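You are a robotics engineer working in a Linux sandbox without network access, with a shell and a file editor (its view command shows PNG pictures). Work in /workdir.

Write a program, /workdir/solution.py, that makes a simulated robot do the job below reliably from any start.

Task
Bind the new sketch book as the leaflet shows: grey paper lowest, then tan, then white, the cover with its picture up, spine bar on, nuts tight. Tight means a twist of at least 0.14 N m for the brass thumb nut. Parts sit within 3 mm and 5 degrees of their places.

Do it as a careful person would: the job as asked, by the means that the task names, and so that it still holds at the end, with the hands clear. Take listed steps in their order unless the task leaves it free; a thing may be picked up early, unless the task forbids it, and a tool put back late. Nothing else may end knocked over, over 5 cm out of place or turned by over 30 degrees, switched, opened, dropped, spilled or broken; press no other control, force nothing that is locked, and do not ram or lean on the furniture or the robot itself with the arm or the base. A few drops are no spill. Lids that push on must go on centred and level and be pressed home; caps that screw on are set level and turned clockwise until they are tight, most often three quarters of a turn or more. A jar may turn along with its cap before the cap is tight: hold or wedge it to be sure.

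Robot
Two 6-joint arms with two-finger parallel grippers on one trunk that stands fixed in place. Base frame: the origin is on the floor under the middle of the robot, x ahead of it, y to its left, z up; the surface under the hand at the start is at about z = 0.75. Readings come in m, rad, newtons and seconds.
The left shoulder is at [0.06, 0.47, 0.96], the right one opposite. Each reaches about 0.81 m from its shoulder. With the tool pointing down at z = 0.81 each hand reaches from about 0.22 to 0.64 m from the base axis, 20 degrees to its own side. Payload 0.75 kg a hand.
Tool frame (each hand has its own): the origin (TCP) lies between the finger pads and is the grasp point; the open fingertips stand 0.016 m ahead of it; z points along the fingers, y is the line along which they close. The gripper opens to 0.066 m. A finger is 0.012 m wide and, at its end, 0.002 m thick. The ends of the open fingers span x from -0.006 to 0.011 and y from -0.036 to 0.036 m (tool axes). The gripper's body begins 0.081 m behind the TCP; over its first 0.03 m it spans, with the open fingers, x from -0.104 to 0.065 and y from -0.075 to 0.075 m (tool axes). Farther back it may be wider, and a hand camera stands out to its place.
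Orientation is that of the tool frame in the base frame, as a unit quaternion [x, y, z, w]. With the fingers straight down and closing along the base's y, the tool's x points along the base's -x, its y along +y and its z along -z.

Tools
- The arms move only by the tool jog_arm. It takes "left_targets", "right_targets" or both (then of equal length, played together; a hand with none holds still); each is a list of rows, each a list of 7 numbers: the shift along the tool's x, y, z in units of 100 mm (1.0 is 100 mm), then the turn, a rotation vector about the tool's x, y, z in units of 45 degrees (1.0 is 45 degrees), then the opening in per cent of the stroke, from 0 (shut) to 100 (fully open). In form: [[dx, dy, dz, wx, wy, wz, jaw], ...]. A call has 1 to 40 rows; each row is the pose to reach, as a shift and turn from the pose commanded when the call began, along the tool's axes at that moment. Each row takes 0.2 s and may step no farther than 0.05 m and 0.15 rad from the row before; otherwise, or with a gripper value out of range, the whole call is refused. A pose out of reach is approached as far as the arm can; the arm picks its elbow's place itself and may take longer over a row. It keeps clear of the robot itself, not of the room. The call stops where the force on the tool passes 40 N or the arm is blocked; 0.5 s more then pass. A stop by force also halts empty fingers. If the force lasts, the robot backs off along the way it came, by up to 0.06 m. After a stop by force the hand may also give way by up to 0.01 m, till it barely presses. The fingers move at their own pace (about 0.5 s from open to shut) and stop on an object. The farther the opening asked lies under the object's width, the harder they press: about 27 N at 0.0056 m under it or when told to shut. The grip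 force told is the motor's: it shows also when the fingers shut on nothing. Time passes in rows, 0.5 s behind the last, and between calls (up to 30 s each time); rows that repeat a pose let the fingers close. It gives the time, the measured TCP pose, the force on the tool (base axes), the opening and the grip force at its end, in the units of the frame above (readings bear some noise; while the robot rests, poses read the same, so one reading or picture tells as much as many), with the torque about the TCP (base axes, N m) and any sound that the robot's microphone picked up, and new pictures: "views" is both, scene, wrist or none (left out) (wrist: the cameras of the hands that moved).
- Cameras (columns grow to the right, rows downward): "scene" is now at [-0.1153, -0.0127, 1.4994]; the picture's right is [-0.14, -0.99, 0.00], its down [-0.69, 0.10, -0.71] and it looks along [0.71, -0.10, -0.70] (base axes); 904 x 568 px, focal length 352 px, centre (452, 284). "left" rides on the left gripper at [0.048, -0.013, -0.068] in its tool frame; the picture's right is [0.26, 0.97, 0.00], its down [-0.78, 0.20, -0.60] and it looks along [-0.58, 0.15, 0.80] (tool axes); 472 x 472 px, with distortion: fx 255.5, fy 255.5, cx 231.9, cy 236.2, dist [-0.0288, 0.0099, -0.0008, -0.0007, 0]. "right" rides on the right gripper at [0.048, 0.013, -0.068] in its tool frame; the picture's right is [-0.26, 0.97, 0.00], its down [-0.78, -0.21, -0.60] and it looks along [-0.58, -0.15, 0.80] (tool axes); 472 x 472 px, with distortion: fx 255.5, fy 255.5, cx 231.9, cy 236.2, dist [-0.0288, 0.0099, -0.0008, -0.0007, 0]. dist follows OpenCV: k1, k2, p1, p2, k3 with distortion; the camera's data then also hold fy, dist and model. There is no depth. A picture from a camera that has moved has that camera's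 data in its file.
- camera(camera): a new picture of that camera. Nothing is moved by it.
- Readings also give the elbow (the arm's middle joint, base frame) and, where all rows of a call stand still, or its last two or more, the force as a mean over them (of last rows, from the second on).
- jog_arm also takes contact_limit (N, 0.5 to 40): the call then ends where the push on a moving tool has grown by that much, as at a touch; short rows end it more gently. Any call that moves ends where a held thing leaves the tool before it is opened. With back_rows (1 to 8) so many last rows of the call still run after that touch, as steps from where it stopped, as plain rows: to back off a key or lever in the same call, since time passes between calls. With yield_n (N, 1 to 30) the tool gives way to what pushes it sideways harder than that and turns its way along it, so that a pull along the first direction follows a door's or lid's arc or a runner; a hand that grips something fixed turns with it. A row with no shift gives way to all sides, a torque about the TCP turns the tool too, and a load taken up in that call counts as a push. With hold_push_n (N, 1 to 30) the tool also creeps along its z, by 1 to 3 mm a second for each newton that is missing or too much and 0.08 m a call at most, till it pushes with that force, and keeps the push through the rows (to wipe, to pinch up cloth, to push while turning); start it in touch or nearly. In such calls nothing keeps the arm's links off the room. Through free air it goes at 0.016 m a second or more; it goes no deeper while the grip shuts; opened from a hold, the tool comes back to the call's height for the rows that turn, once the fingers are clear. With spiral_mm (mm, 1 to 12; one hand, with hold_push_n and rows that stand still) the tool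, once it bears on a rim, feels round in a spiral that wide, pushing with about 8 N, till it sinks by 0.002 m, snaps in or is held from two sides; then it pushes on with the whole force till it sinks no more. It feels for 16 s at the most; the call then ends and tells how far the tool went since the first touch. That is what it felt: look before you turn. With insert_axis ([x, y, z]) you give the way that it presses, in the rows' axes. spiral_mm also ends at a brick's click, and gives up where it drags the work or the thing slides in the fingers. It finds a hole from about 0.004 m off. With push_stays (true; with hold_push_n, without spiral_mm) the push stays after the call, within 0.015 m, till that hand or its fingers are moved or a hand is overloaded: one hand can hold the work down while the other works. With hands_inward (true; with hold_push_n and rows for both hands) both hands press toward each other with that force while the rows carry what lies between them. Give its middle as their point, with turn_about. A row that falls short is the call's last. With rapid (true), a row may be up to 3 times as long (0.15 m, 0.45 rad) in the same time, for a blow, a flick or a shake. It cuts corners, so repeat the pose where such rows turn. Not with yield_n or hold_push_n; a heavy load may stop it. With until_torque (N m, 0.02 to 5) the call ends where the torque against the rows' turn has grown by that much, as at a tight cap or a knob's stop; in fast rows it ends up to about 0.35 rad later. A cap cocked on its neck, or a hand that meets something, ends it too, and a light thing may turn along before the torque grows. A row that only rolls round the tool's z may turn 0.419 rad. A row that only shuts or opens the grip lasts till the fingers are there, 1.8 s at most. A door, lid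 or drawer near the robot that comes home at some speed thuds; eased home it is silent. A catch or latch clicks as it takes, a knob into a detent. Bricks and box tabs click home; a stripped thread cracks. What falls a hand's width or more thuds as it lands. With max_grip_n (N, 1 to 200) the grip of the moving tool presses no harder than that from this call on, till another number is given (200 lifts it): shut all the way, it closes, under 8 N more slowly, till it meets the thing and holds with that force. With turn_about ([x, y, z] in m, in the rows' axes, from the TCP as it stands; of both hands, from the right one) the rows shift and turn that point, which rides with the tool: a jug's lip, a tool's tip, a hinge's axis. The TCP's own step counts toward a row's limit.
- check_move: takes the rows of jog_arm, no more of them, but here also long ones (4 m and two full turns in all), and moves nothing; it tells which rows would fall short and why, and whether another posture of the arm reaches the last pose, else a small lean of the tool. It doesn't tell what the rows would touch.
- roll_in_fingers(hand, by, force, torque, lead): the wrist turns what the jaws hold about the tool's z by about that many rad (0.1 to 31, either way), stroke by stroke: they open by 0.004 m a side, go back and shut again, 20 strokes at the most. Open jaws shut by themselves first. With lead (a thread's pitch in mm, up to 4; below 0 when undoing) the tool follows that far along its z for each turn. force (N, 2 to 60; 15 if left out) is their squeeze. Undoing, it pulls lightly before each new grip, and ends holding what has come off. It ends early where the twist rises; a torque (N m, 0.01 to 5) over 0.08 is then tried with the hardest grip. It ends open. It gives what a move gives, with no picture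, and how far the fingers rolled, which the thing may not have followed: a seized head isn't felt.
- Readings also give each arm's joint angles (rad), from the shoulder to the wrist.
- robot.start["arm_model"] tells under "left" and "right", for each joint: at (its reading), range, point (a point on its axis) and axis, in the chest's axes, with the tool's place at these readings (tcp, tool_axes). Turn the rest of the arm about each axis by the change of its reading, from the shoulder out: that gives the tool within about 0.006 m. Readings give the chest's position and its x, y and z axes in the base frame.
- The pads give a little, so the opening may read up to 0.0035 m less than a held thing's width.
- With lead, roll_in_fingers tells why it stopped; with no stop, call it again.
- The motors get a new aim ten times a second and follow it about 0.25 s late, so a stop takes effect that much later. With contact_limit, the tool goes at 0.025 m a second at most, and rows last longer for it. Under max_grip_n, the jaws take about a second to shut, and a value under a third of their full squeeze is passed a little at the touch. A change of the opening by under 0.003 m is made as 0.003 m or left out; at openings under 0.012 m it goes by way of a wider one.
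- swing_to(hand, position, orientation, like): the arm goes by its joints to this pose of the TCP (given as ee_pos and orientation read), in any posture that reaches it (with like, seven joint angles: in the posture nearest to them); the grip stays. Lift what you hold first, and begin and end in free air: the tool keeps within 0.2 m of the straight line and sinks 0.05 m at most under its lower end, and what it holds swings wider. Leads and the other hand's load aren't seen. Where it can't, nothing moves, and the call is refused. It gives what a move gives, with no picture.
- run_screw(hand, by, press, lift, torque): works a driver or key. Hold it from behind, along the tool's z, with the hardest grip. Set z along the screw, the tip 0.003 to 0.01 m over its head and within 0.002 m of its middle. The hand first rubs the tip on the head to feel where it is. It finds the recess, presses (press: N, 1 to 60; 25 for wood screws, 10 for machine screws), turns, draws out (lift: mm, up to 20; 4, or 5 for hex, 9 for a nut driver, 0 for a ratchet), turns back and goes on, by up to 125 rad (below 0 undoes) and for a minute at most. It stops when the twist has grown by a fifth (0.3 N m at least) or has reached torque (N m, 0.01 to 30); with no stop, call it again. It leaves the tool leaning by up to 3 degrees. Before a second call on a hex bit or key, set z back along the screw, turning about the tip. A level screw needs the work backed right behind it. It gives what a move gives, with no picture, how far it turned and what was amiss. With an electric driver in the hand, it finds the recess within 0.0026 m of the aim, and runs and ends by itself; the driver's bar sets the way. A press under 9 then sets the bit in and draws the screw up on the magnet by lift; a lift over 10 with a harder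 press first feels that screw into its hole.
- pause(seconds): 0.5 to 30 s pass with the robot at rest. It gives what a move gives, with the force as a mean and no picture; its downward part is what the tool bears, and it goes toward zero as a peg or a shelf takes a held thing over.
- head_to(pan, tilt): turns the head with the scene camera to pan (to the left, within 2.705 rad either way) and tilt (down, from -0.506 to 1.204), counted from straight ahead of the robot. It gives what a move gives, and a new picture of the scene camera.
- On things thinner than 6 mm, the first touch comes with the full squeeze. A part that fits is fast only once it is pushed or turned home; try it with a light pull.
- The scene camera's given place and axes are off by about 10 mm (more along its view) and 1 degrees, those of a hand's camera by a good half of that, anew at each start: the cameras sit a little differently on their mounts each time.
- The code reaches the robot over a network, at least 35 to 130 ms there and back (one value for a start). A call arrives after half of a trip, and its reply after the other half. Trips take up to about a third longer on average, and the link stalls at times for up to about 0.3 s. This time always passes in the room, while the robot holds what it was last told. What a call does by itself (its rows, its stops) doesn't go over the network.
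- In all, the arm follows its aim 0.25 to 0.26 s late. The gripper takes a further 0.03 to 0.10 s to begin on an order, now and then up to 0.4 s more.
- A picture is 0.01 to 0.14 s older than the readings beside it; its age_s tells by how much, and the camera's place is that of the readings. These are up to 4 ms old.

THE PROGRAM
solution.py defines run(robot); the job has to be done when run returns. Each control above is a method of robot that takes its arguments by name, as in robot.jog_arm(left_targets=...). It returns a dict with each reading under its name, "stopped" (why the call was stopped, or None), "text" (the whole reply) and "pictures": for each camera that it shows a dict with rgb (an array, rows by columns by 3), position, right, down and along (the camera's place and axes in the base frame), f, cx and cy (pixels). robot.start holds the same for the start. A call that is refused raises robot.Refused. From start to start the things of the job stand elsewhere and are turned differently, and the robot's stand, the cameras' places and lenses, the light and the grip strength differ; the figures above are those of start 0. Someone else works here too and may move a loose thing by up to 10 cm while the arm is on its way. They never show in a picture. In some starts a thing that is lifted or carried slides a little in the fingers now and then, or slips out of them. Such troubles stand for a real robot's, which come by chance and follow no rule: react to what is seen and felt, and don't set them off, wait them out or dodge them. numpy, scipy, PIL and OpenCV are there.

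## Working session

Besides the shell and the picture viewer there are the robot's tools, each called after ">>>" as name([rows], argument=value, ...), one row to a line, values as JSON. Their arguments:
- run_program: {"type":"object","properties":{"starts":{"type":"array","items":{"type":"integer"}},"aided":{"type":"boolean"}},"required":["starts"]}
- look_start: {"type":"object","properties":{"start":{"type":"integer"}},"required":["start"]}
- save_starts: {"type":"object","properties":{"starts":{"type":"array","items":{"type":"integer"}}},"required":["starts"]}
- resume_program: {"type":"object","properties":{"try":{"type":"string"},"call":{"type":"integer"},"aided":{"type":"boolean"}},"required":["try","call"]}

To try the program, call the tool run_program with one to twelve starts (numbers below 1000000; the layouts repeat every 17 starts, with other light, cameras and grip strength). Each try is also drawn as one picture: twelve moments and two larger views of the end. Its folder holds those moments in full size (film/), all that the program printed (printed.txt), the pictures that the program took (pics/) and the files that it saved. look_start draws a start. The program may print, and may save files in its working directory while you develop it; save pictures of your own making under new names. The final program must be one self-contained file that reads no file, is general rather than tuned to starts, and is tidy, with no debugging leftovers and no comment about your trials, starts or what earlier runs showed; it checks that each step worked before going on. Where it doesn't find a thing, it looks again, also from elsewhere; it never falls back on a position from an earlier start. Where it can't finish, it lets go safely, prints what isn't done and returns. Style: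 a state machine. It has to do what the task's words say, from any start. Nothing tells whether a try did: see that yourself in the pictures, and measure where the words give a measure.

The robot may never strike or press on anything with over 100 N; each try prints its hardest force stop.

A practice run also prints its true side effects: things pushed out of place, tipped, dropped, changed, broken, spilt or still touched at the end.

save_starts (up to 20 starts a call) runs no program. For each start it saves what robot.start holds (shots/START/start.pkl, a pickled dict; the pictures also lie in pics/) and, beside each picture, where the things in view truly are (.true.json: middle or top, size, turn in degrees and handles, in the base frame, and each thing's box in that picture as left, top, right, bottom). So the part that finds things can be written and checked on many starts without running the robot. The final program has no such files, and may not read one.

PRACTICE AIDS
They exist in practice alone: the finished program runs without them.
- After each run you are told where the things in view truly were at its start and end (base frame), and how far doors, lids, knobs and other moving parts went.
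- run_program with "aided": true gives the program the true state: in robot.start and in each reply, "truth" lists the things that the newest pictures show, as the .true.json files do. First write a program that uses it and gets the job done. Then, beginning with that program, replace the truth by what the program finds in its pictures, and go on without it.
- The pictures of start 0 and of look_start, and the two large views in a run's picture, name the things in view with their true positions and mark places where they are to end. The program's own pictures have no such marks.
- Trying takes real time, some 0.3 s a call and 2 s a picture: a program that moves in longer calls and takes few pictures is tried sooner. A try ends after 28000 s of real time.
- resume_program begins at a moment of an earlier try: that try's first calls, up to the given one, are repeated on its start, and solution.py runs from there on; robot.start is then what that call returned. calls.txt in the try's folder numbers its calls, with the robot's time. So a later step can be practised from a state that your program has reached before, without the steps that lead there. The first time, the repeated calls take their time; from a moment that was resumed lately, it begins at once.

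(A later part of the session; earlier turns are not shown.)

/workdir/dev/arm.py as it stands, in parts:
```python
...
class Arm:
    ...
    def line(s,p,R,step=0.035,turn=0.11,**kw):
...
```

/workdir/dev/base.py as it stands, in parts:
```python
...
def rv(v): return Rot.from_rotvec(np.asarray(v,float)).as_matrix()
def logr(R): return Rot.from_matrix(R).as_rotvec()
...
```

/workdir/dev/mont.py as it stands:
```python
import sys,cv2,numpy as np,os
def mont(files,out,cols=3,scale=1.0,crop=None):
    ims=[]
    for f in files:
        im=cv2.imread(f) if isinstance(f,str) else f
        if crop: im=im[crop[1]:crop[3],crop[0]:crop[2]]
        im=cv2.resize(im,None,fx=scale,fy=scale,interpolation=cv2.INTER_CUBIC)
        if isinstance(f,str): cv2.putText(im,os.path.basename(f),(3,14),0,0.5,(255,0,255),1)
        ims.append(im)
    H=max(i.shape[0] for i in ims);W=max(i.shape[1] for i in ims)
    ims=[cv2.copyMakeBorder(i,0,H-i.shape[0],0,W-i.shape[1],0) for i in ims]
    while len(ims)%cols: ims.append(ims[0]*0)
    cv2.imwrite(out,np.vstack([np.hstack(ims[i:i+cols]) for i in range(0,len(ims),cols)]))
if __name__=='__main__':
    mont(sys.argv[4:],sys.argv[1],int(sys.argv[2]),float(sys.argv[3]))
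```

>>> run_program(starts=[3,11,10], aided=true)

```text
start 3: the program ran to its end; ended at 124 s after 118 calls; force stops 0; side effects: none; picture: runs/005_start3/film.png
truly, at the start (base frame, m): back cover with posts middle [0.475, 0.055, 0.804], turned -90.0 degrees; grey paper block middle [0.465, -0.195, 0.86], turned 164.0 degrees; tan paper block middle [0.465, -0.285, 0.86], turned 144.0 degrees; white paper block middle [0.465, -0.15, 0.86], turned 151.0 degrees; front cover with daisies middle [0.465, -0.238, 0.863], turned 90.0 degrees; spine bar middle [0.465, 0.23, 0.776], turned -90.0 degrees; brass thumb nut middle [0.35, 0.334, 0.769], turned -21.0 degrees; brass thumb nut middle [0.342, 0.218, 0.769], turned -161.0 degrees; brass thumb nut middle [0.311, 0.311, 0.769], turned -99.0 degrees; binding drawing board middle [0.565, 0.02, 0.773], turned -90.0 degrees; leaflet middle [0.722, 0.02, 0.895], turned -90.0 degrees
truly, at the end (base frame, m): back cover with posts middle [0.475, 0.055, 0.804], turned -90.0 degrees; grey paper block middle [0.465, -0.195, 0.86], turned 164.0 degrees; tan paper block middle [0.465, -0.285, 0.86], turned 144.0 degrees; white paper block middle [0.465, -0.15, 0.86], turned 151.0 degrees; front cover with daisies middle [0.465, -0.238, 0.863], turned 90.0 degrees; spine bar middle [0.465, 0.23, 0.776], turned -90.0 degrees; brass thumb nut middle [0.35, 0.334, 0.769], turned -21.0 degrees; brass thumb nut middle [0.342, 0.218, 0.769], turned -161.0 degrees; brass thumb nut middle [0.311, 0.311, 0.769], turned -99.0 degrees; daisy card set middle [0.59, -0.657, 0.759], turned -93.0 degrees
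55, -0.2741])) (array([-1.7,  0.2, -0.8]), array([ 0.0637, -0.1782, -0.1566]))
20 left (array([-3.2,  0.5,  2.7]), array([0.1714, 0.1304, 0.3005])) (array([-2.3, -1.4,  2. ]), array([-0.0797,  0.2181, -0.1665]))
21 left (array([-0.4, -2.6,  0.3]), array([ 0.2292, -0.1146, -0.2292])) (array([-0.9, -1.5, -0.8]), array([-0.1146,  0.2292,  0.3438]))
22 left (array([ 2.4, -1.8, -1.8]), array([-0.1146,  0.    , -0.2292])) (array([ 1.1, -0.2, -2.1]), array([-0.1146,  0.2292, -0.1146]))
23 right (array([-1.9,  1.1,  1. ]), array([-0.1038,  0.0484,  0.3537])) (array([-1.7, -0.1,  1.2]), array([-0.1039,  0.0484, -0.0546]))
24 right (array([-0.7, -0.5,  1.4]), array([-0.1523, -0.0554, -0.0546])) (array([-0.5, -0.3,  1.5]), array([-0.1523, -0.0554, -0.0546]))
25 right (array([1. , 0.2, 1.2]), array([-0.1936, -0.4153,  0.0977])) (array([0.5, 0.2, 0.8]), array([ 0.3669, -0.2975, -0.4144]))
26 right (array([-0.2, -0.2, -0.2]), array([ 0.2007,  0.1593, -0.3107])) (array([0.5, 1.1, 0.5]), array([-0.1039,  0.0484, -0.0546]))
27 right (array([0.8, 0.4, 2. ]), array([-0.4013, -0.3184,  0.0977])) (array([1. , 0. , 1.8]), array([-0.2421, -0.5191,  0.0977]))
28 right (array([1.3, 0.5, 2.3]), array([ 0.3438,  0.3438, -0.2292])) (array([2.3, 0.7, 1.3]), array([-0.1146,  0.    , -0.1146]))
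29 right (array([-0.4,  1.4, -0.2]), array([ 0.186 ,  0.3764, -0.1761])) (array([-0.2,  1.5, -0.2]), array([0.    , 0.1219, 0.    ]))
30 right (array([-1.5, -3.2, -1.8]), array([-0.1526, -0.0359,  0.2058])) (array([-2.2, -1.1, -1.9]), array([-0.0398,  0.4157,  0.2258]))
31 right (array([0. , 1.5, 2.5]), array([-0.008 ,  0.2708, -0.0837])) (array([0.7, 0.8, 1.4]), array([-0.0567,  0.133 , -0.2153]))
32 right (array([-1.8,  0.2, -1.7]), array([-0.3248,  0.1879,  0.056 ])) (array([-1.2,  1.3, -0.6]), array([ 0.0161,  0.076 , -0.0245]))
33 right (array([-1.9, -0.6, -1.7]), array([-0.2605,  0.0558, -0.1209])) (array([-1.4, -0.9, -1.8]), array([-0.0552,  0.1515, -0.0301]))
34 right (array([ 0.5, -0.4, -0.4]), array([0.073 , 0.077 , 0.2456])) (array([-0.1,  0. ,  0.6]), array([ 0.0929, -0.0359,  0.1327]))
35 right (array([-1. ,  0.7,  1.3]), array([-0.2742, -0.092 , -0.1439])) (array([0.4, 0.3, 0.5]), array([-0.0611, -0.2327, -0.1452]))
36 right (array([-1. ,  1. ,  1.7]), array([-0.087 ,  0.133 , -0.0265])) (array([-0.8,  0.8,  0.2]), array([-0.087 ,  0.133 , -0.0265]))
37 right (array([-1.2, -1.8, -1.6]), array([0.    , 0.3438, 0.1146])) (array([-1.5, -1.1, -0.7]), array([-0.1146,  0.2292, -0.1146]))

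start 11: the program ran to its end; ended at 115 s after 118 calls; force stops 0; side effects: none; picture: runs/005_start11/film.png
truly, at the start (base frame, m): back cover with posts middle [0.425, 0.055, 0.804], turned -90.0 degrees; grey paper block middle [0.415, -0.195, 0.86], turned 159.0 degrees; tan paper block middle [0.415, -0.285, 0.86], turned 137.0 degrees; white paper block middle [0.415, -0.15, 0.86], turned 145.0 degrees; front cover with daisies middle [0.415, -0.238, 0.863], turned 90.0 degrees; spine bar middle [0.415, 0.23, 0.776], turned -90.0 degrees; brass thumb nut middle [0.353, 0.359, 0.769], turned 59.0 degrees; brass thumb nut middle [0.497, 0.192, 0.769], turned -27.0 degrees; brass thumb nut middle [0.456, 0.358, 0.769], turned -6.0 degrees; binding drawing board middle [0.515, 0.02, 0.773], turned -90.0 degrees; leaflet middle [0.672, 0.02, 0.895], turned -90.0 degrees
truly, at the end (base frame, m): back cover with posts middle [0.425, 0.055, 0.804], turned -90.0 degrees; grey paper block middle [0.415, -0.195, 0.86], turned 159.0 degrees; tan paper block middle [0.415, -0.285, 0.86], turned 137.0 degrees; white paper block middle [0.415, -0.15, 0.86], turned 145.0 degrees; front cover with daisies middle [0.415, -0.238, 0.863], turned 90.0 degrees; spine bar middle [0.415, 0.23, 0.776], turned -90.0 degrees; brass thumb nut middle [0.353, 0.359, 0.769], turned 59.0 degrees; brass thumb nut middle [0.497, 0.192, 0.769], turned -27.0 degrees; brass thumb nut middle [0.456, 0.358, 0.769], turned -6.0 degrees; daisy card set middle [0.54, -0.657, 0.759], turned -93.0 degrees
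array([ 0.164 ,  0.2914, -0.2779])) (array([ 0.1,  0.4, -0.9]), array([-0.0574,  0.1143, -0.2215]))
20 left (array([-1.7,  2.4, -0.1]), array([0.0335, 0.3392, 0.2452])) (array([-1. ,  1.7, -0.8]), array([ 0.3202,  0.0158, -0.0246]))
21 left (array([-0.7, -1.1, -0.6]), array([0., 0., 0.])) (array([-1.6, -0.3, -0.6]), array([0.1146, 0.3438, 0.1146]))
22 left (array([-1.7, -1.9, -1.8]), array([0.    , 0.2292, 0.2292])) (array([-1.7, -0.4, -1.2]), array([0.    , 0.2292, 0.3438]))
23 right (array([0.2, 0.7, 0.5]), array([-0.1039,  0.0484,  0.2016])) (array([1.3, 0. , 0.7]), array([-0.0414, -0.36  , -0.0546]))
24 right (array([0.6, 0.3, 0.3]), array([ 0.0484,  0.1039, -0.0546])) (array([ 0.7, -0.1, -0.6]), array([ 0.    ,  0.    , -0.0546]))
25 right (array([ 0.4, -0.4, -0.7]), array([ 0.    ,  0.    , -0.0546])) (array([ 0. , -0.3, -0.7]), array([ 0.0484,  0.1039, -0.0546]))
26 right (array([-0.3, -0.2, -0.7]), array([ 0.0484,  0.1039, -0.0546])) (array([-1. ,  0.8, -0.7]), array([0.1452, 0.3115, 0.0977]))
27 right (array([-1.,  1.,  0.]), array([0.249 , 0.263 , 0.0977])) (array([-0.9,  0.6,  0.1]), array([0.0484, 0.1038, 0.0977]))
28 right (array([ 0. , -1.8,  1. ]), array([-0.3438,  0.    , -0.2292])) (array([-0.5, -0.1,  0.9]), array([-0.1146,  0.    , -0.1146]))
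29 right (array([-1.1,  0.2, -0.1]), array([ 0.3722,  0.4842, -0.3524])) (array([-0.6,  0.7,  0. ]), array([ 0.2547,  0.2297, -0.0293]))
30 right (array([-0.1, -1.4, -0.9]), array([-0.1526, -0.0359,  0.2058])) (array([-0.8,  0.2, -0.7]), array([ 0.0597,  0.1898, -0.3386]))
31 right (array([0.3, 0.3, 1. ]), array([0.0119, 0.1578, 0.0155])) (array([0.2, 0. , 0.2]), array([0.0119, 0.1578, 0.0155]))
32 right (array([-0.6,  0. ,  0.6]), array([-0.097 ,  0.2437,  0.1983])) (array([ 0.7, -0.8, -0.3]), array([-0.1243,  0.3473, -0.1823]))
33 right (array([-1.1, -1.1, -2.3]), array([-0.3244,  0.1264,  0.0431])) (array([-0.6, -0.7, -0.6]), array([-0.3244,  0.1264,  0.0431]))
34 right (array([-0.3,  0.1, -1.5]), array([-0.0398, -0.0359,  0.2256])) (array([-0.4, -0.2, -0.6]), array([-0.1526, -0.0359,  0.2058]))
35 right (array([-0.8,  1.2, -0.3]), array([-0.0432,  0.1731, -0.014 ])) (array([-0.4,  0. ,  0.4]), array([ 0.0175,  0.0879, -0.1748]))
36 right (array([-0.5, -0.7,  2.6]), array([-0.0857, -0.2842,  0.0335])) (array([0.5, 0.1, 0.6]), array([ 0.0988, -0.1672,  0.2088]))
37 right (array([-0.9, -0.5, -1.8]), array([-0.1146,  0.2292,  0.3438])) (array([-0.9, -0.3, -0.9]), array([-0.1146,  0.2292,  0.2292]))

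start 10: the program ran to its end; ended at 117 s after 118 calls; force stops 0; side effects: none; picture: runs/005_start10/film.png
truly, at the start (base frame, m): back cover with posts middle [0.425, 0.005, 0.804], turned -90.0 degrees; grey paper block middle [0.415, -0.245, 0.86], turned 161.0 degrees; tan paper block middle [0.415, -0.335, 0.86], turned 138.0 degrees; white paper block middle [0.415, -0.2, 0.86], turned 146.0 degrees; front cover with daisies middle [0.415, -0.288, 0.863], turned 90.0 degrees; spine bar middle [0.415, 0.18, 0.776], turned -90.0 degrees; brass thumb nut middle [0.331, 0.315, 0.769], turned -77.0 degrees; brass thumb nut middle [0.49, 0.364, 0.756], turned -13.0 degrees; brass thumb nut middle [0.557, 0.277, 0.769], turned 32.0 degrees; binding drawing board middle [0.515, -0.03, 0.773], turned -90.0 degrees; leaflet middle [0.672, -0.03, 0.895], turned -90.0 degrees
truly, at the end (base frame, m): back cover with posts middle [0.425, 0.005, 0.804], turned -90.0 degrees; grey paper block middle [0.415, -0.245, 0.86], turned 161.0 degrees; tan paper block middle [0.415, -0.335, 0.86], turned 138.0 degrees; white paper block middle [0.415, -0.2, 0.86], turned 146.0 degrees; front cover with daisies middle [0.415, -0.288, 0.863], turned 90.0 degrees; spine bar middle [0.415, 0.18, 0.776], turned -90.0 degrees; brass thumb nut middle [0.331, 0.315, 0.769], turned -77.0 degrees; brass thumb nut middle [0.49, 0.364, 0.756], turned -13.0 degrees; brass thumb nut middle [0.557, 0.277, 0.769], turned 32.0 degrees; daisy card set middle [0.54, -0.707, 0.759], turned -93.0 degrees
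([ 1. , -0.4, -1. ]), array([-0.028 ,  0.25  , -0.0847]))
20 left (array([-0.4,  1.5, -1.5]), array([0.2487, 0.2149, 0.1912])) (array([-1.2,  0.5, -1.3]), array([0.105 , 0.1401, 0.0293]))
21 left (array([ 0.1, -1.3,  0. ]), array([-0.2292,  0.    , -0.1146])) (array([-0.4,  0.5, -0.4]), array([0.    , 0.3438, 0.2292]))
22 left (array([-1.9, -1.2, -1.6]), array([ 0.3438,  0.3438, -0.1146])) (array([-1.7, -0.5, -0.4]), array([-0.1146,  0.2292, -0.1146]))
23 right (array([-1.2,  0.5, -0.1]), array([-0.1593,  0.2007,  0.4577])) (array([-0.8, -0.9, -0.7]), array([-0.1592,  0.2006,  0.0977]))
24 right (array([ 0.2, -0.6, -0.9]), array([-0.1038,  0.0484, -0.1584])) (array([ 2. , -0.4,  0.8]), array([ 0.007 , -0.2561, -0.1584]))
25 right (array([1.9, 0.6, 2.3]), array([ 0.1179, -0.5608, -0.0546])) (array([0.9, 0.8, 1. ]), array([ 0.0625, -0.4086,  0.3056]))
26 right (array([0.4, 0.5, 0.6]), array([ 0.0554, -0.1522,  0.0977])) (array([-1.2,  0.6, -1.4]), array([ 0.2007,  0.1593, -0.0546]))
27 right (array([-1.3, -0.2, -1.1]), array([-0.1593,  0.2007, -0.0546])) (array([-1. , -0.1, -0.7]), array([-0.2077,  0.0969, -0.0546]))
28 right (array([-3. , -2.2, -2.4]), array([ 0.    ,  0.573 , -0.3438])) (array([-2.2, -0.4, -1.5]), array([-0.1146,  0.3438, -0.1146]))
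29 right (array([-0.5, -0.6,  0.3]), array([ 0.4112,  0.3764, -0.4599])) (array([-0.6,  0. , -0.5]), array([ 0.2253,  0.2297, -0.284 ]))
30 right (array([ 0.4, -3.1,  0. ]), array([ 0.0398, -0.0359, -0.2256])) (array([-1. , -1.4,  0.3]), array([ 0.0199,  0.077 , -0.1128]))
31 right (array([-0.4,  1.4,  0.7]), array([ 0.1651, -0.1466, -0.2169])) (array([-0.3,  1.1,  0.1]), array([ 0.1265, -0.0406, -0.2102]))
32 right (array([-2.1, -0.4, -0.4]), array([-0.0464, -0.0035,  0.2278])) (array([-1.9, -0.2, -0.4]), array([-0.1414,  0.0013,  0.0705]))
33 right (array([-0.6, -0.7,  0.3]), array([-0.0479,  0.1786, -0.1842])) (array([ 0.5, -0.1, -0.2]), array([ 0.0012,  0.0537, -0.04  ]))
34 right (array([-1. , -0.9, -0.6]), array([-0.1328,  0.3028,  0.093 ])) (array([-0.1,  0.7,  1.1]), array([ 0.2656, -0.1687, -0.186 ]))
35 right (array([-1.3,  1.4, -0.8]), array([0.0102, 0.0606, 0.137 ])) (array([-1.1,  0.9, -0.7]), array([ 0.0709, -0.0246, -0.024 ]))
36 right (array([-0.4,  2.2,  2.2]), array([-0.2461,  0.161 , -0.0289])) (array([-0.2,  1.6,  0.8]), array([-0.2461,  0.161 , -0.0289]))
37 right (array([-0.5, -0.2, -1.4]), array([-0.1146,  0.    ,  0.1146])) (array([-1. ,  0.1,  0.4]), array([-0.1146,  0.1146, -0.2292]))
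```

```bash
cd /workdir && cat > dev/pk.py <<'E'
import sys,pickle,cv2,os
sys.path.insert(0,'/workdir/dev')
from mont import mont
ims=[]
for f in sys.argv[4:]:
    im=pickle.load(open(f,'rb'))['pic']['rgb'][:,:,::-1].copy()
    cv2.putText(im,os.path.basename(f)[:-4],(3,14),0,0.5,(255,0,255),1); ims.append(im)
mont(ims,sys.argv[1],int(sys.argv[2]),float(sys.argv[3]))
E
cd runs/005_start11 && python3 ../../dev/pk.py /workdir/v/a.png 4 1 l0[0-9].pkl l1[01].pkl;  python3 ../../dev/pk.py /workdir/v/b.png 4 1 l1[2-9].pkl l2*.pkl; python3 ../../dev/pk.py /workdir/v/c.png 4 1 r2[35789].pkl r3[0-6].pkl
```

```text
(no output)
```

View /workdir/v/a.png

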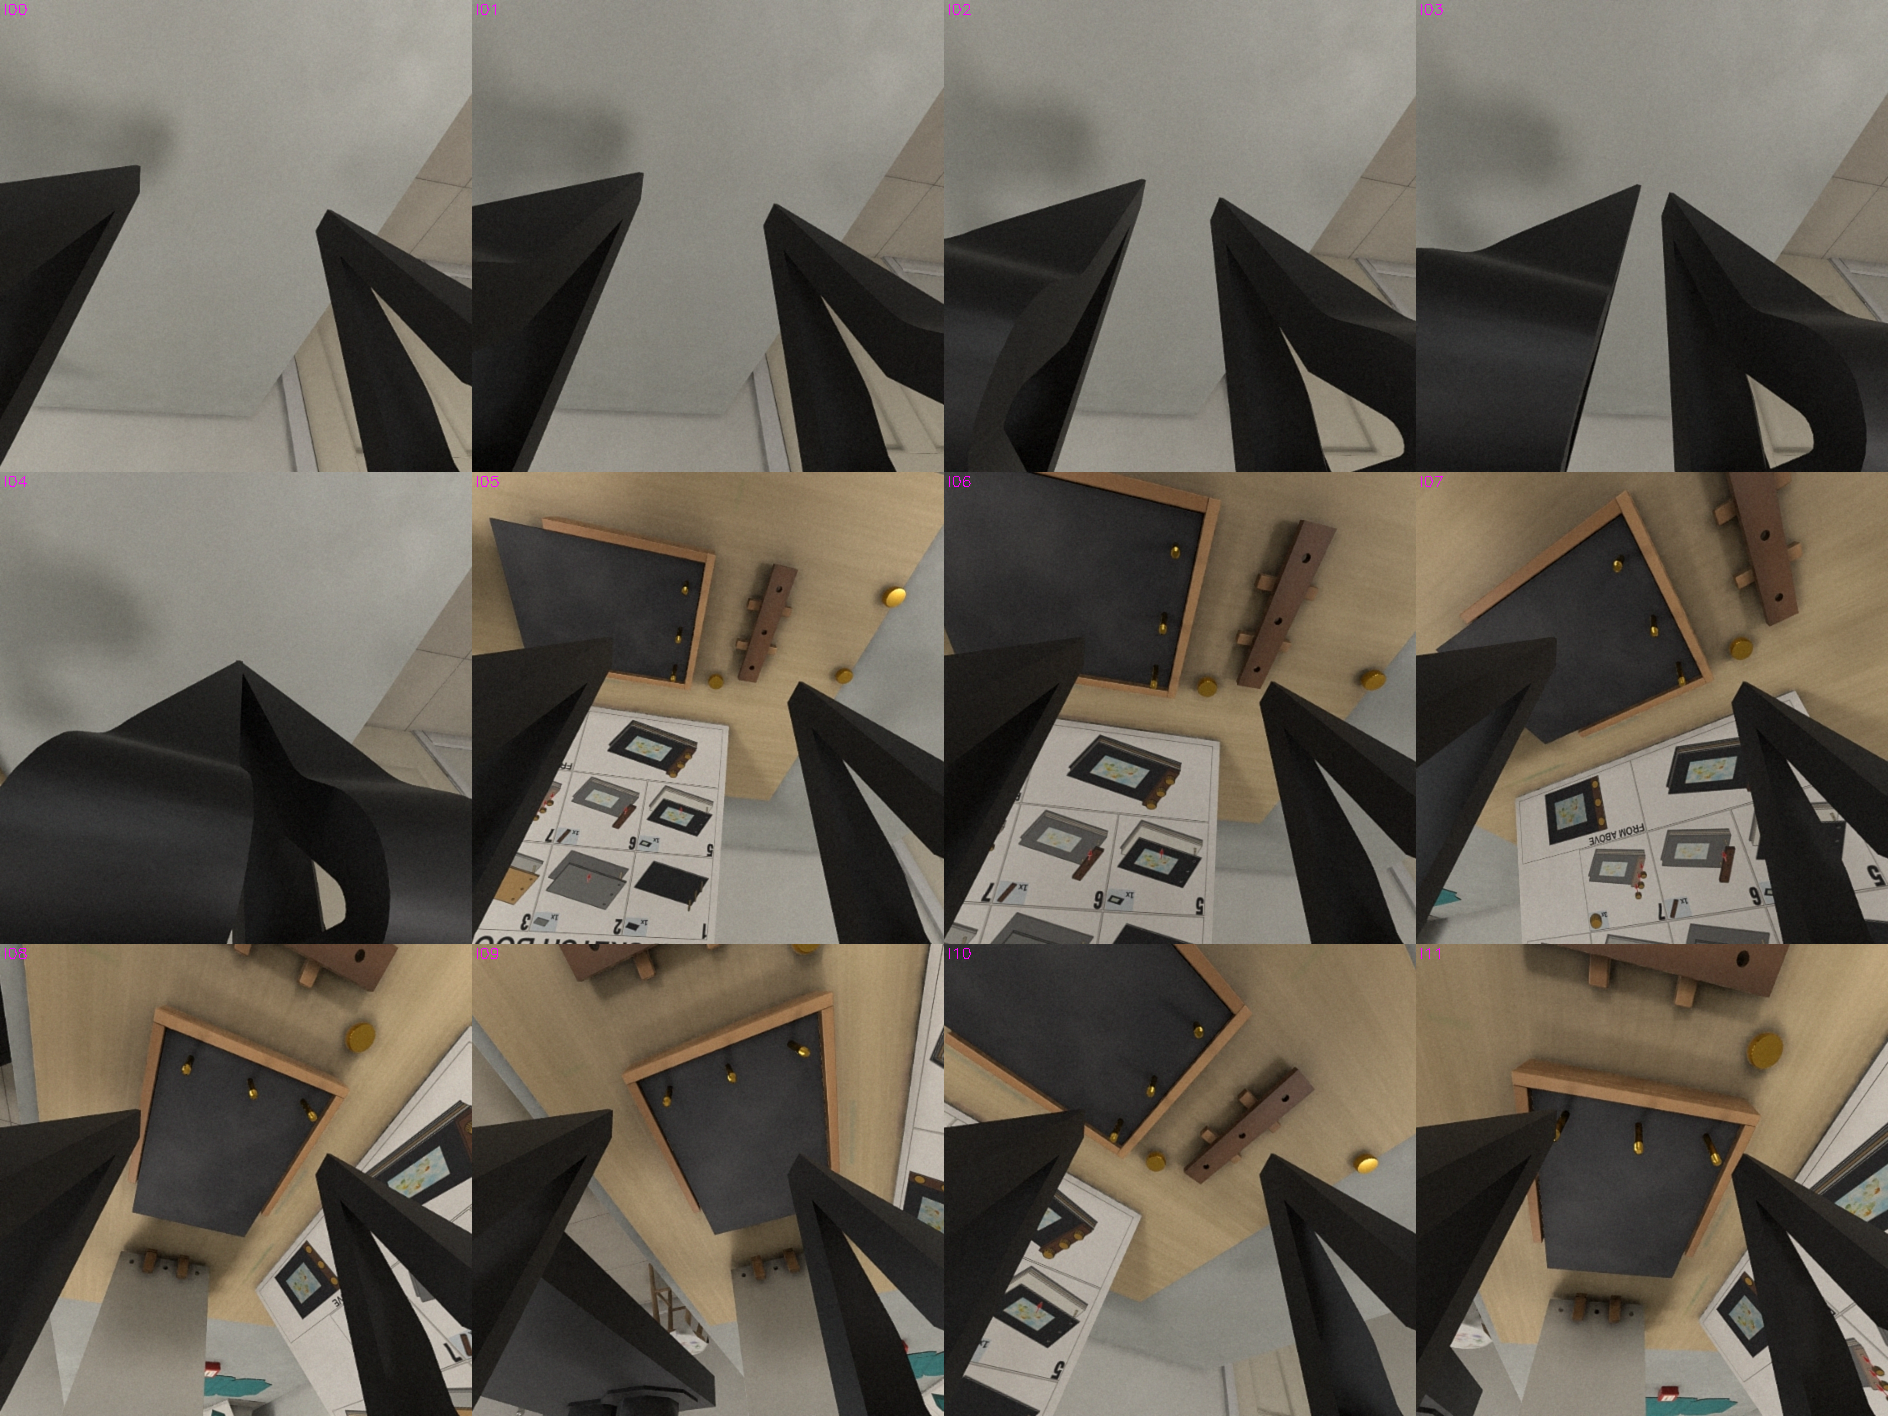

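View /workdir/v/b.png

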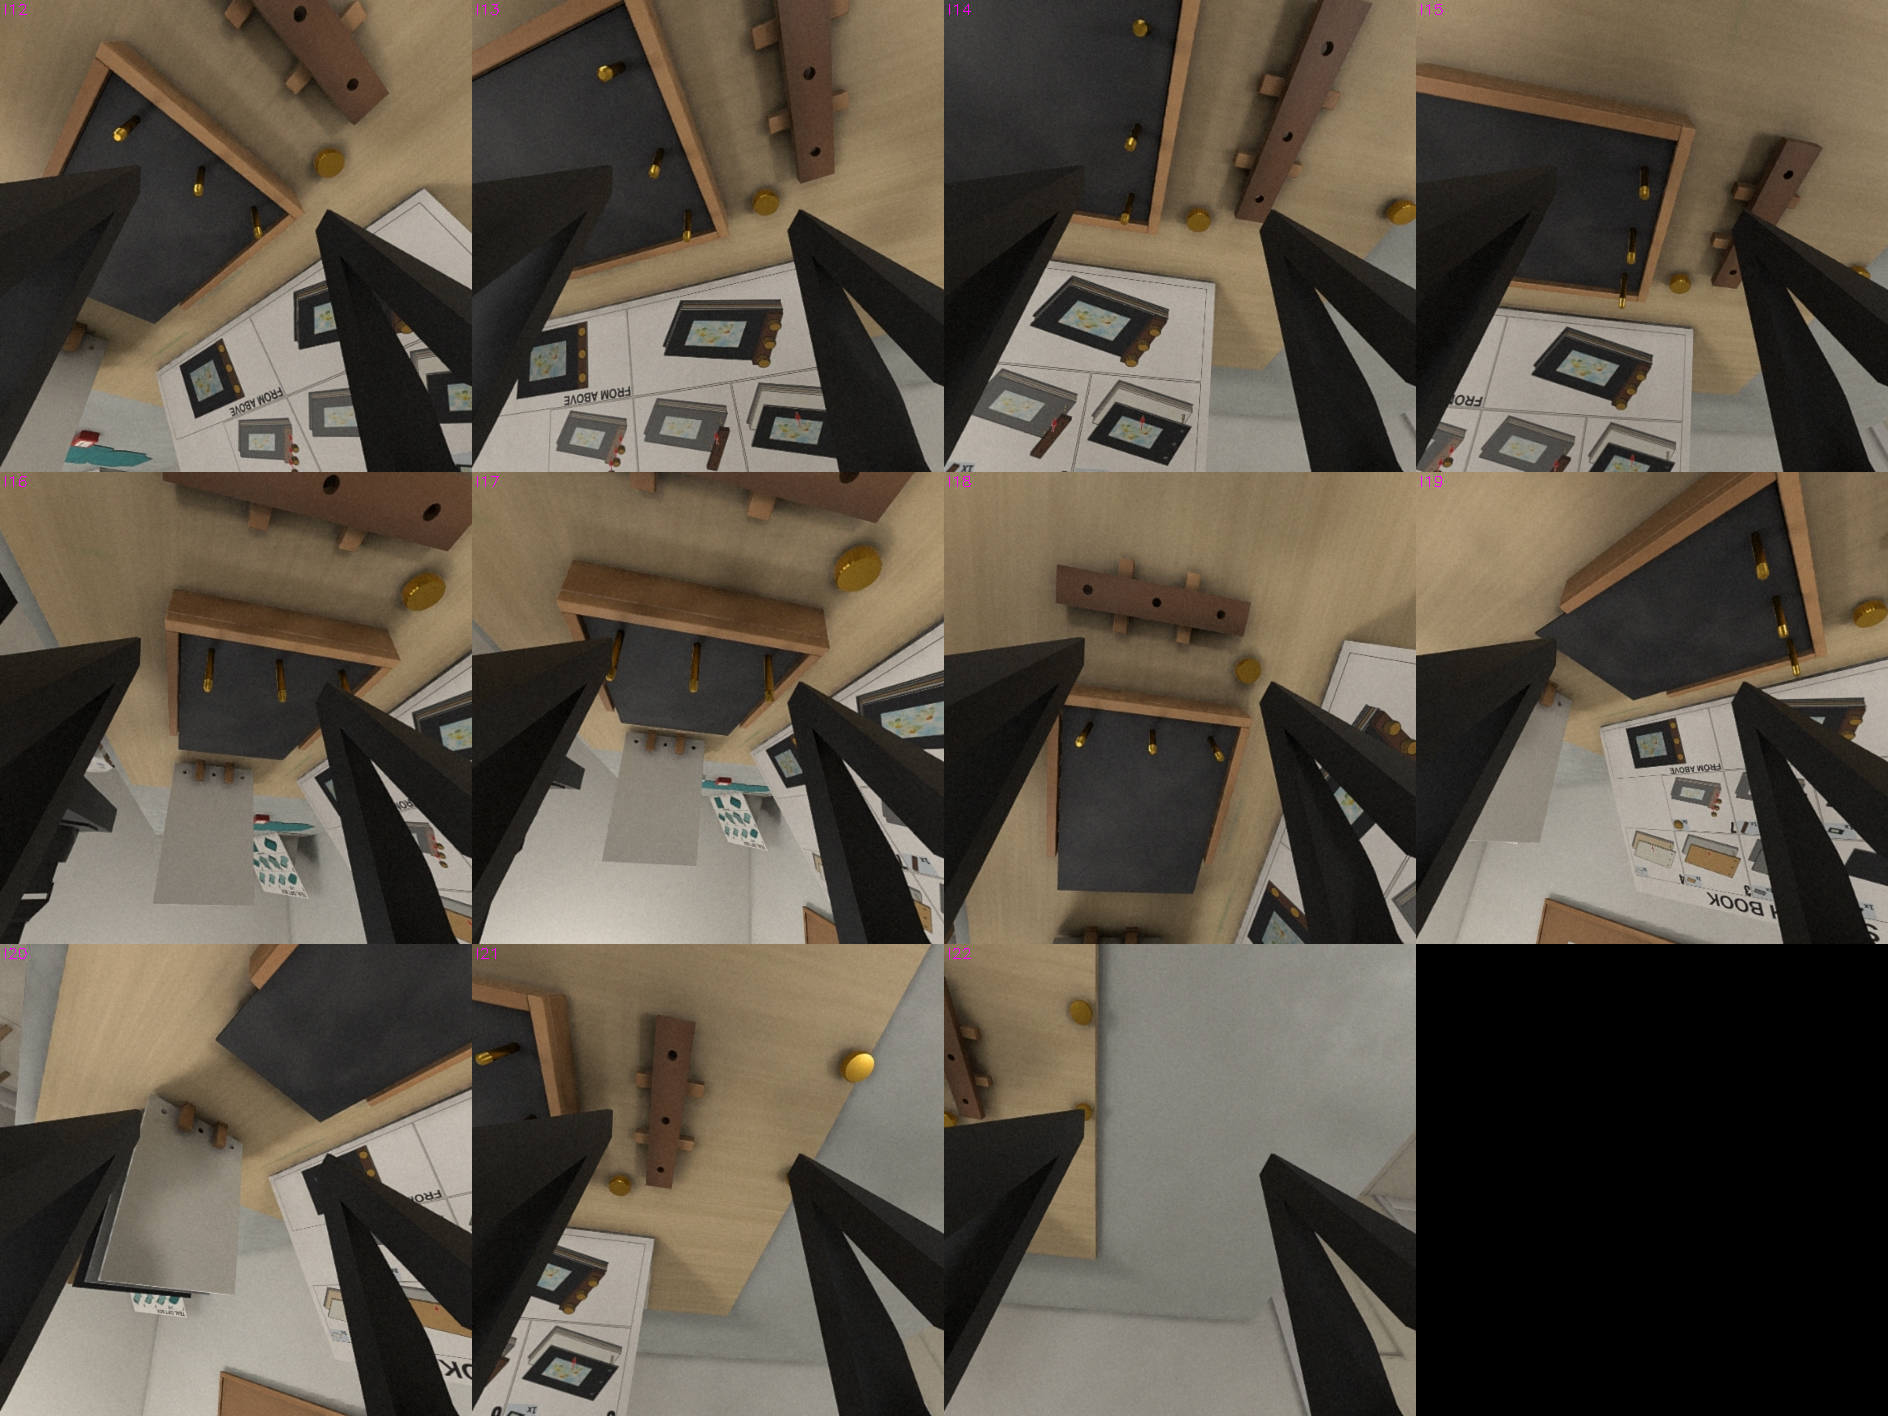

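View /workdir/v/c.png

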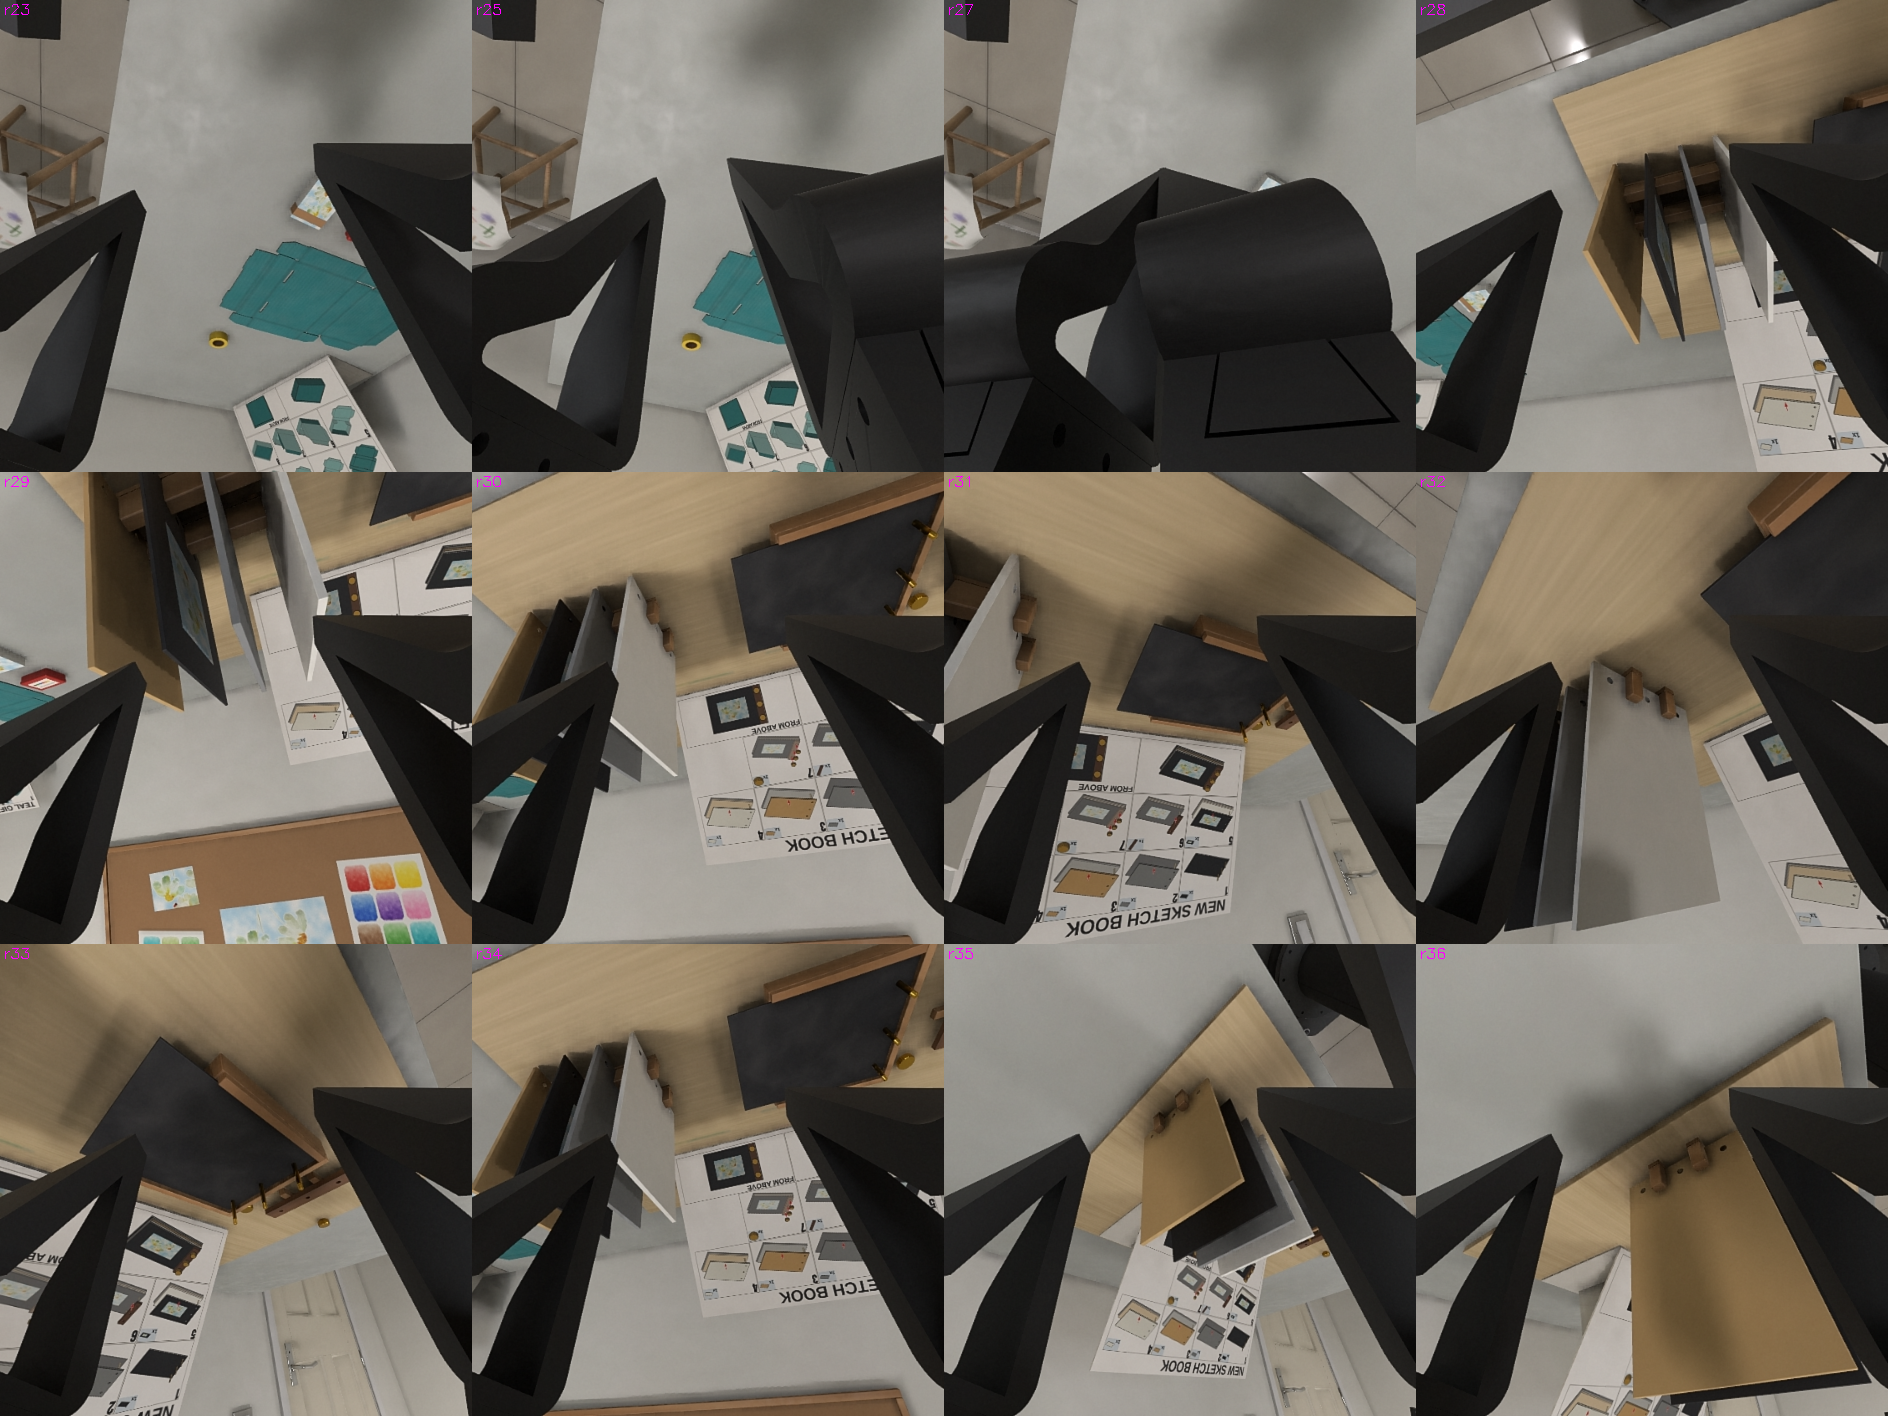

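```bash
cd /workdir && cat > dev/crop.py <<'E'
import sys,pickle,cv2,os,numpy as np
def load(f):
    return pickle.load(open(f,'rb'))['pic']['rgb'][:,:,::-1].copy() if f.endswith('pkl') else cv2.imread(f)
def crop(f,x,y,r,s,g=1.0):
    im=cv2.copyMakeBorder(load(f),200,200,200,200,0)[y-r+200:y+r+200,x-r+200:x+r+200]
    im=(255*(im/255.)**g).astype(np.uint8)
    im=cv2.resize(im,None,fx=s,fy=s,interpolation=cv2.INTER_CUBIC)
    for v in range((x-r)//10*10+10,x+r,10):
        u=int((v-(x-r)+.5)*s); cv2.line(im,(u,0),(u,6),(255,0,255),1)
        if v%20==0: cv2.putText(im,str(v),(u-10,18),0,0.35,(255,0,255),1)
    for v in range((y-r)//10*10+10,y+r,10):
        u=int((v-(y-r)+.5)*s); cv2.line(im,(0,u),(6,u),(255,0,255),1)
        if v%20==0: cv2.putText(im,str(v),(8,u+4),0,0.35,(255,0,255),1)
    return im
E
python3 - <<'E'
import sys; sys.path.insert(0,'/workdir/dev')
from crop import *; from mont import mont
d='/workdir/runs/005_start11/'
e='/workdir/runs/005_start3/'
mont([crop(d+'l17.pkl',222,195,40,7,.7),crop(d+'l17.pkl',385,97,40,7,.7),crop(d+'l19.pkl',355,110,60,4.66,.7),crop(d+'l16.pkl',420,90,70,4,.7),crop(d+'r32.pkl',235,220,60,4.66,.7),crop(d+'r36.pkl',265,230,60,4.66,.7)],'/workdir/v/a.png',3)
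E
```

```text
(no output)
```

View /workdir/v/a.png

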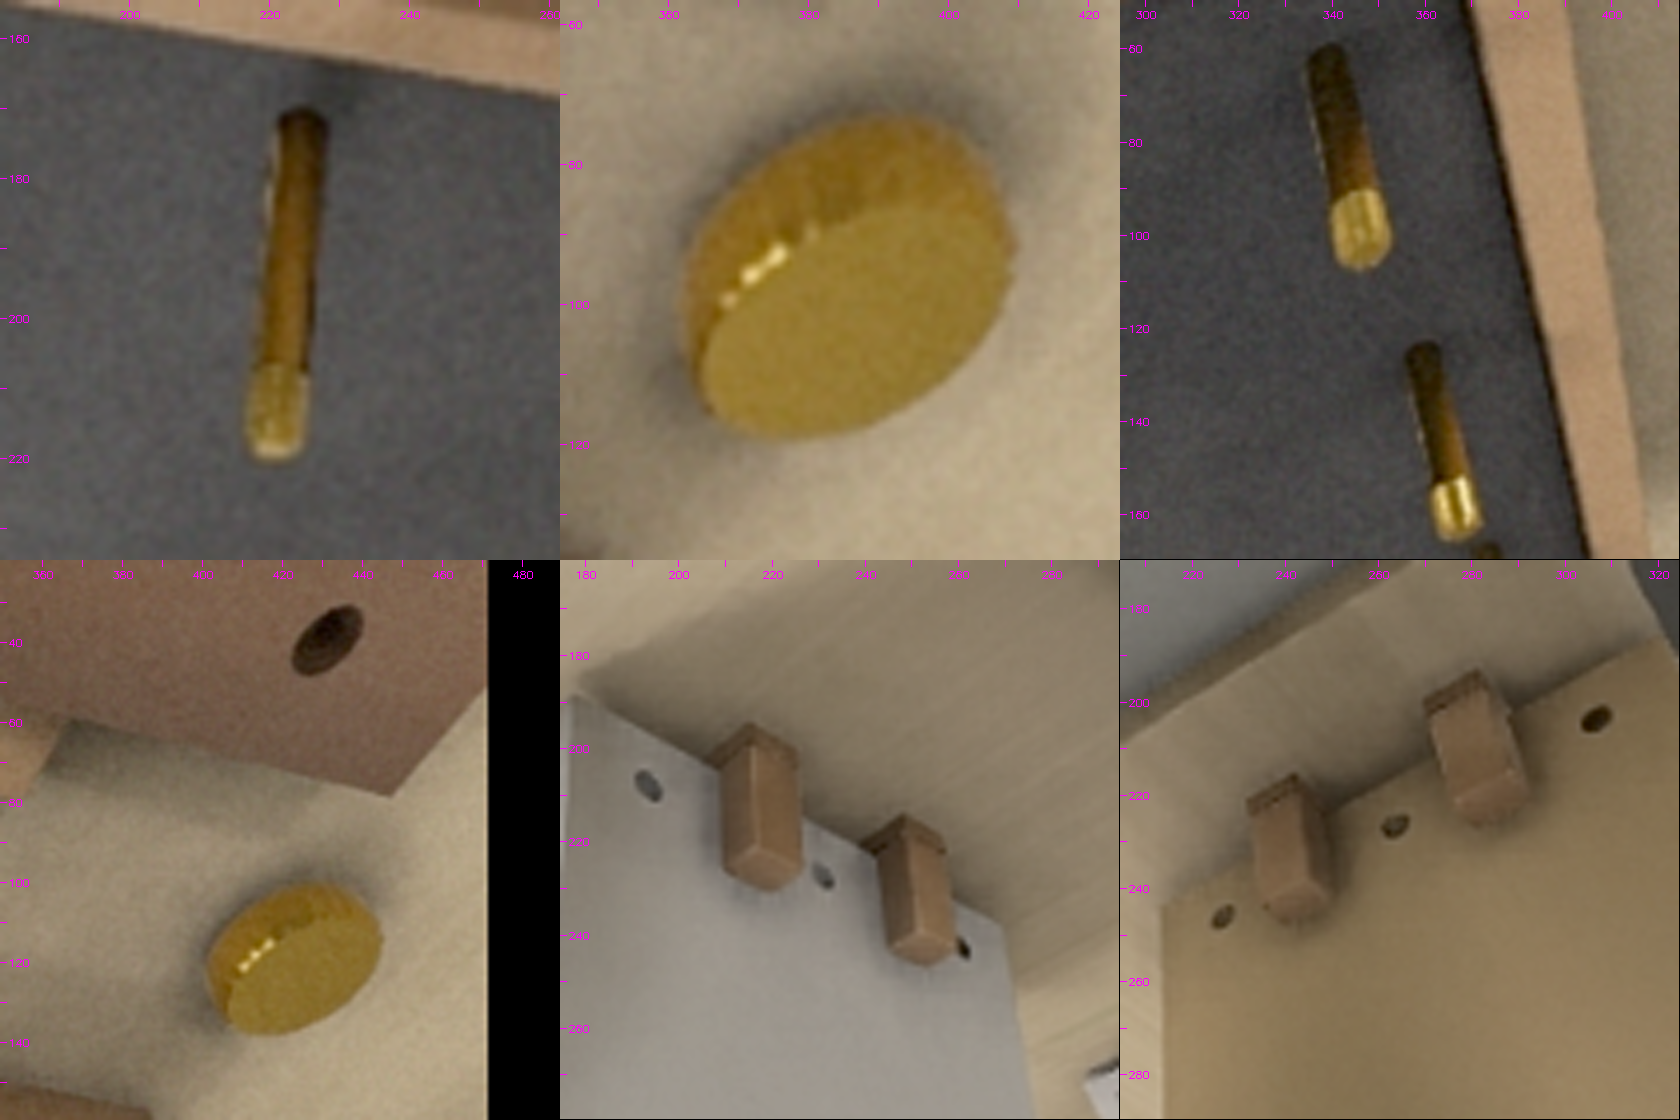

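```bash
cd /workdir && cat > dev/vis0.py <<'E'
import sys; sys.path.insert(0,'/workdir/dev')
exec(open('/workdir/dev/base.py').read()+open('/workdir/dev/kin.py').read()+open('/workdir/dev/arm.py').read())
from mont import mont
from scipy.optimize import least_squares
def T(R=np.eye(3),p=(0,0,0)):
    M=np.eye(4);M[:3,:3]=R;M[:3,3]=p;return M
def ap(M,P): return np.asarray(P)@M[:3,:3].T+M[:3,3]
inv=np.linalg.inv
def ex(v): return T(rv(v[3:]),v[:3])
def lg(M): return np.r_[M[:3,3],logr(M[:3,:3])]
def ortho(R):
    U,_,V=np.linalg.svd(R); return U@V
class View:
    def __init__(s,P):
        s.rgb=P['rgb']; s.f=np.array([P['f'],P.get('fy',P['f'])]); s.c=np.array([P['cx'],P['cy']])-0.5*0; s.d=np.array(P.get('dist',np.zeros(5)),float)
        s.T=T(ortho(np.c_[P['right'],P['down'],P['along']]),P['position'])
        s.im=cv2.GaussianBlur(s.rgb.astype(np.float32),(0,0),0.7); s.h,s.w=s.rgb.shape[:2]
    def proj(s,X):
        X=np.asarray(X); z=np.maximum(X[...,2],1e-4); x=X[...,0]/z; y=X[...,1]/z; r=np.minimum(x*x+y*y,3); k1,k2,p1,p2,k3=s.d
        g=1+r*(k1+r*(k2+r*k3))
        return np.stack([x*g+2*p1*x*y+p2*(r+2*x*x),y*g+p1*(r+2*y*y)+2*p2*x*y],-1)*s.f+s.c
    def ray(s,uv):
        uv=np.asarray(uv,float); n=(uv-s.c)/s.f
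        for i in range(5):
            X=np.concatenate([n,np.ones(n.shape[:-1]+(1,))],-1); n=n+(uv-s.proj(X))/s.f
        return np.concatenate([n,np.ones(n.shape[:-1]+(1,))],-1)
    def at(s,uv):
        sh=uv.shape[:-1]; m=uv.reshape(sh[0],-1,2).astype(np.float32)
        return cv2.remap(s.im,m[...,0],m[...,1],cv2.INTER_LINEAR,borderMode=cv2.BORDER_REPLICATE).reshape(sh+(3,))
def loadv(f):
    d=pickle.load(open(f,'rb')); v=View(d['pic']); v.rec=d; return v
def measure(v,P,D,rng):
    """P,D in camera frame. returns uv, normal, offset of best edge, strength"""
    uv=v.proj(P); t=v.proj(P+D*1e-4)-uv; t/=np.linalg.norm(t,axis=1)[:,None]+1e-12; n=np.c_[-t[:,1],t[:,0]]
    o=np.arange(-rng-1,rng+1.01,0.5)
    prof=sum(v.at(uv[:,None]+o[None,:,None]*n[:,None]+k*t[:,None]) for k in(-2,-1,0,1,2))/5
    g=np.linalg.norm(prof[:,2:]-prof[:,:-2],axis=2); o=o[1:-1]
    pk=(g[:,1:-1]>=g[:,2:])&(g[:,1:-1]>g[:,:-2])
    sc=np.sqrt(g[:,1:-1])*pk*np.exp(-0.5*(o[1:-1]/(0.8*rng))**2)
    i=sc.argmax(1)+1; r=np.arange(len(i)); a,b,c=g[r,i-1],g[r,i],g[r,i+1]
    off=o[i]+0.25*(a-c)/np.minimum(a-2*b+c,-1e-6)
    return uv,n,off,b*(sc.max(1)>0)
def segpts(segs,n=None,step=0.003):
    P=[];D=[];I=[];U=[]
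    for k,(a,b) in enumerate(segs):
        a=np.array(a,float);b=np.array(b,float);L=np.linalg.norm(b-a); m=n[k] if n is not None else max(2,int(L/step))
        u=(np.arange(m)+1)/(m+1); P.append(a+u[:,None]*(b-a)); D.append(np.tile((b-a)/L,(m,1))); I.append(np.full(m,k))
    return np.vstack(P),np.vstack(D),np.concatenate(I)
def hidden(P,eye,boxes,eps=0.0008):
    out=np.zeros(len(P),bool); d=eye-P; L=np.linalg.norm(d,axis=1)[:,None]; d=d/L; d=np.where(np.abs(d)<1e-9,1e-9,d)
    for lo,hi in boxes:
        a=(np.array(lo)+eps/4-P)/d; b=(np.array(hi)-eps/4-P)/d
        t0=np.minimum(a,b).max(1); t1=np.maximum(a,b).min(1)
        out|=(t1>np.maximum(t0,0))
    return out
def draw(v,uvs,s=2,g=0.7):
    im=cv2.resize((255*(v.rgb[:,:,::-1]/255.)**g).astype(np.uint8),None,fx=s,fy=s,interpolation=cv2.INTER_CUBIC)
    for uv,col in uvs:
        for p in uv:
            if np.all(np.abs(p)<5000): cv2.circle(im,(int((p[0]+.5)*s*16-8),int((p[1]+.5)*s*16-8)),12,col,-1,cv2.LINE_AA,4)
    return im
E
cat > /tmp/a.py <<'E'
exec(open('/workdir/dev/vis0.py').read())
v=loadv('/workdir/runs/005_start11/l18.pkl')
ims=[draw(loadv('/workdir/runs/005_start11/%s.pkl'%n),[]) for n in('l18','l05')]
for im in ims:
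    for k in range(0,472,20):
        cv2.putText(im,str(k),(2*k,10),0,0.3,(255,0,255));cv2.putText(im,str(k),(0,2*k+4),0,0.3,(255,0,255))
mont(ims,'/workdir/v/a.png',2)
E
python3 /tmp/a.py
```

```text
(no output)
```

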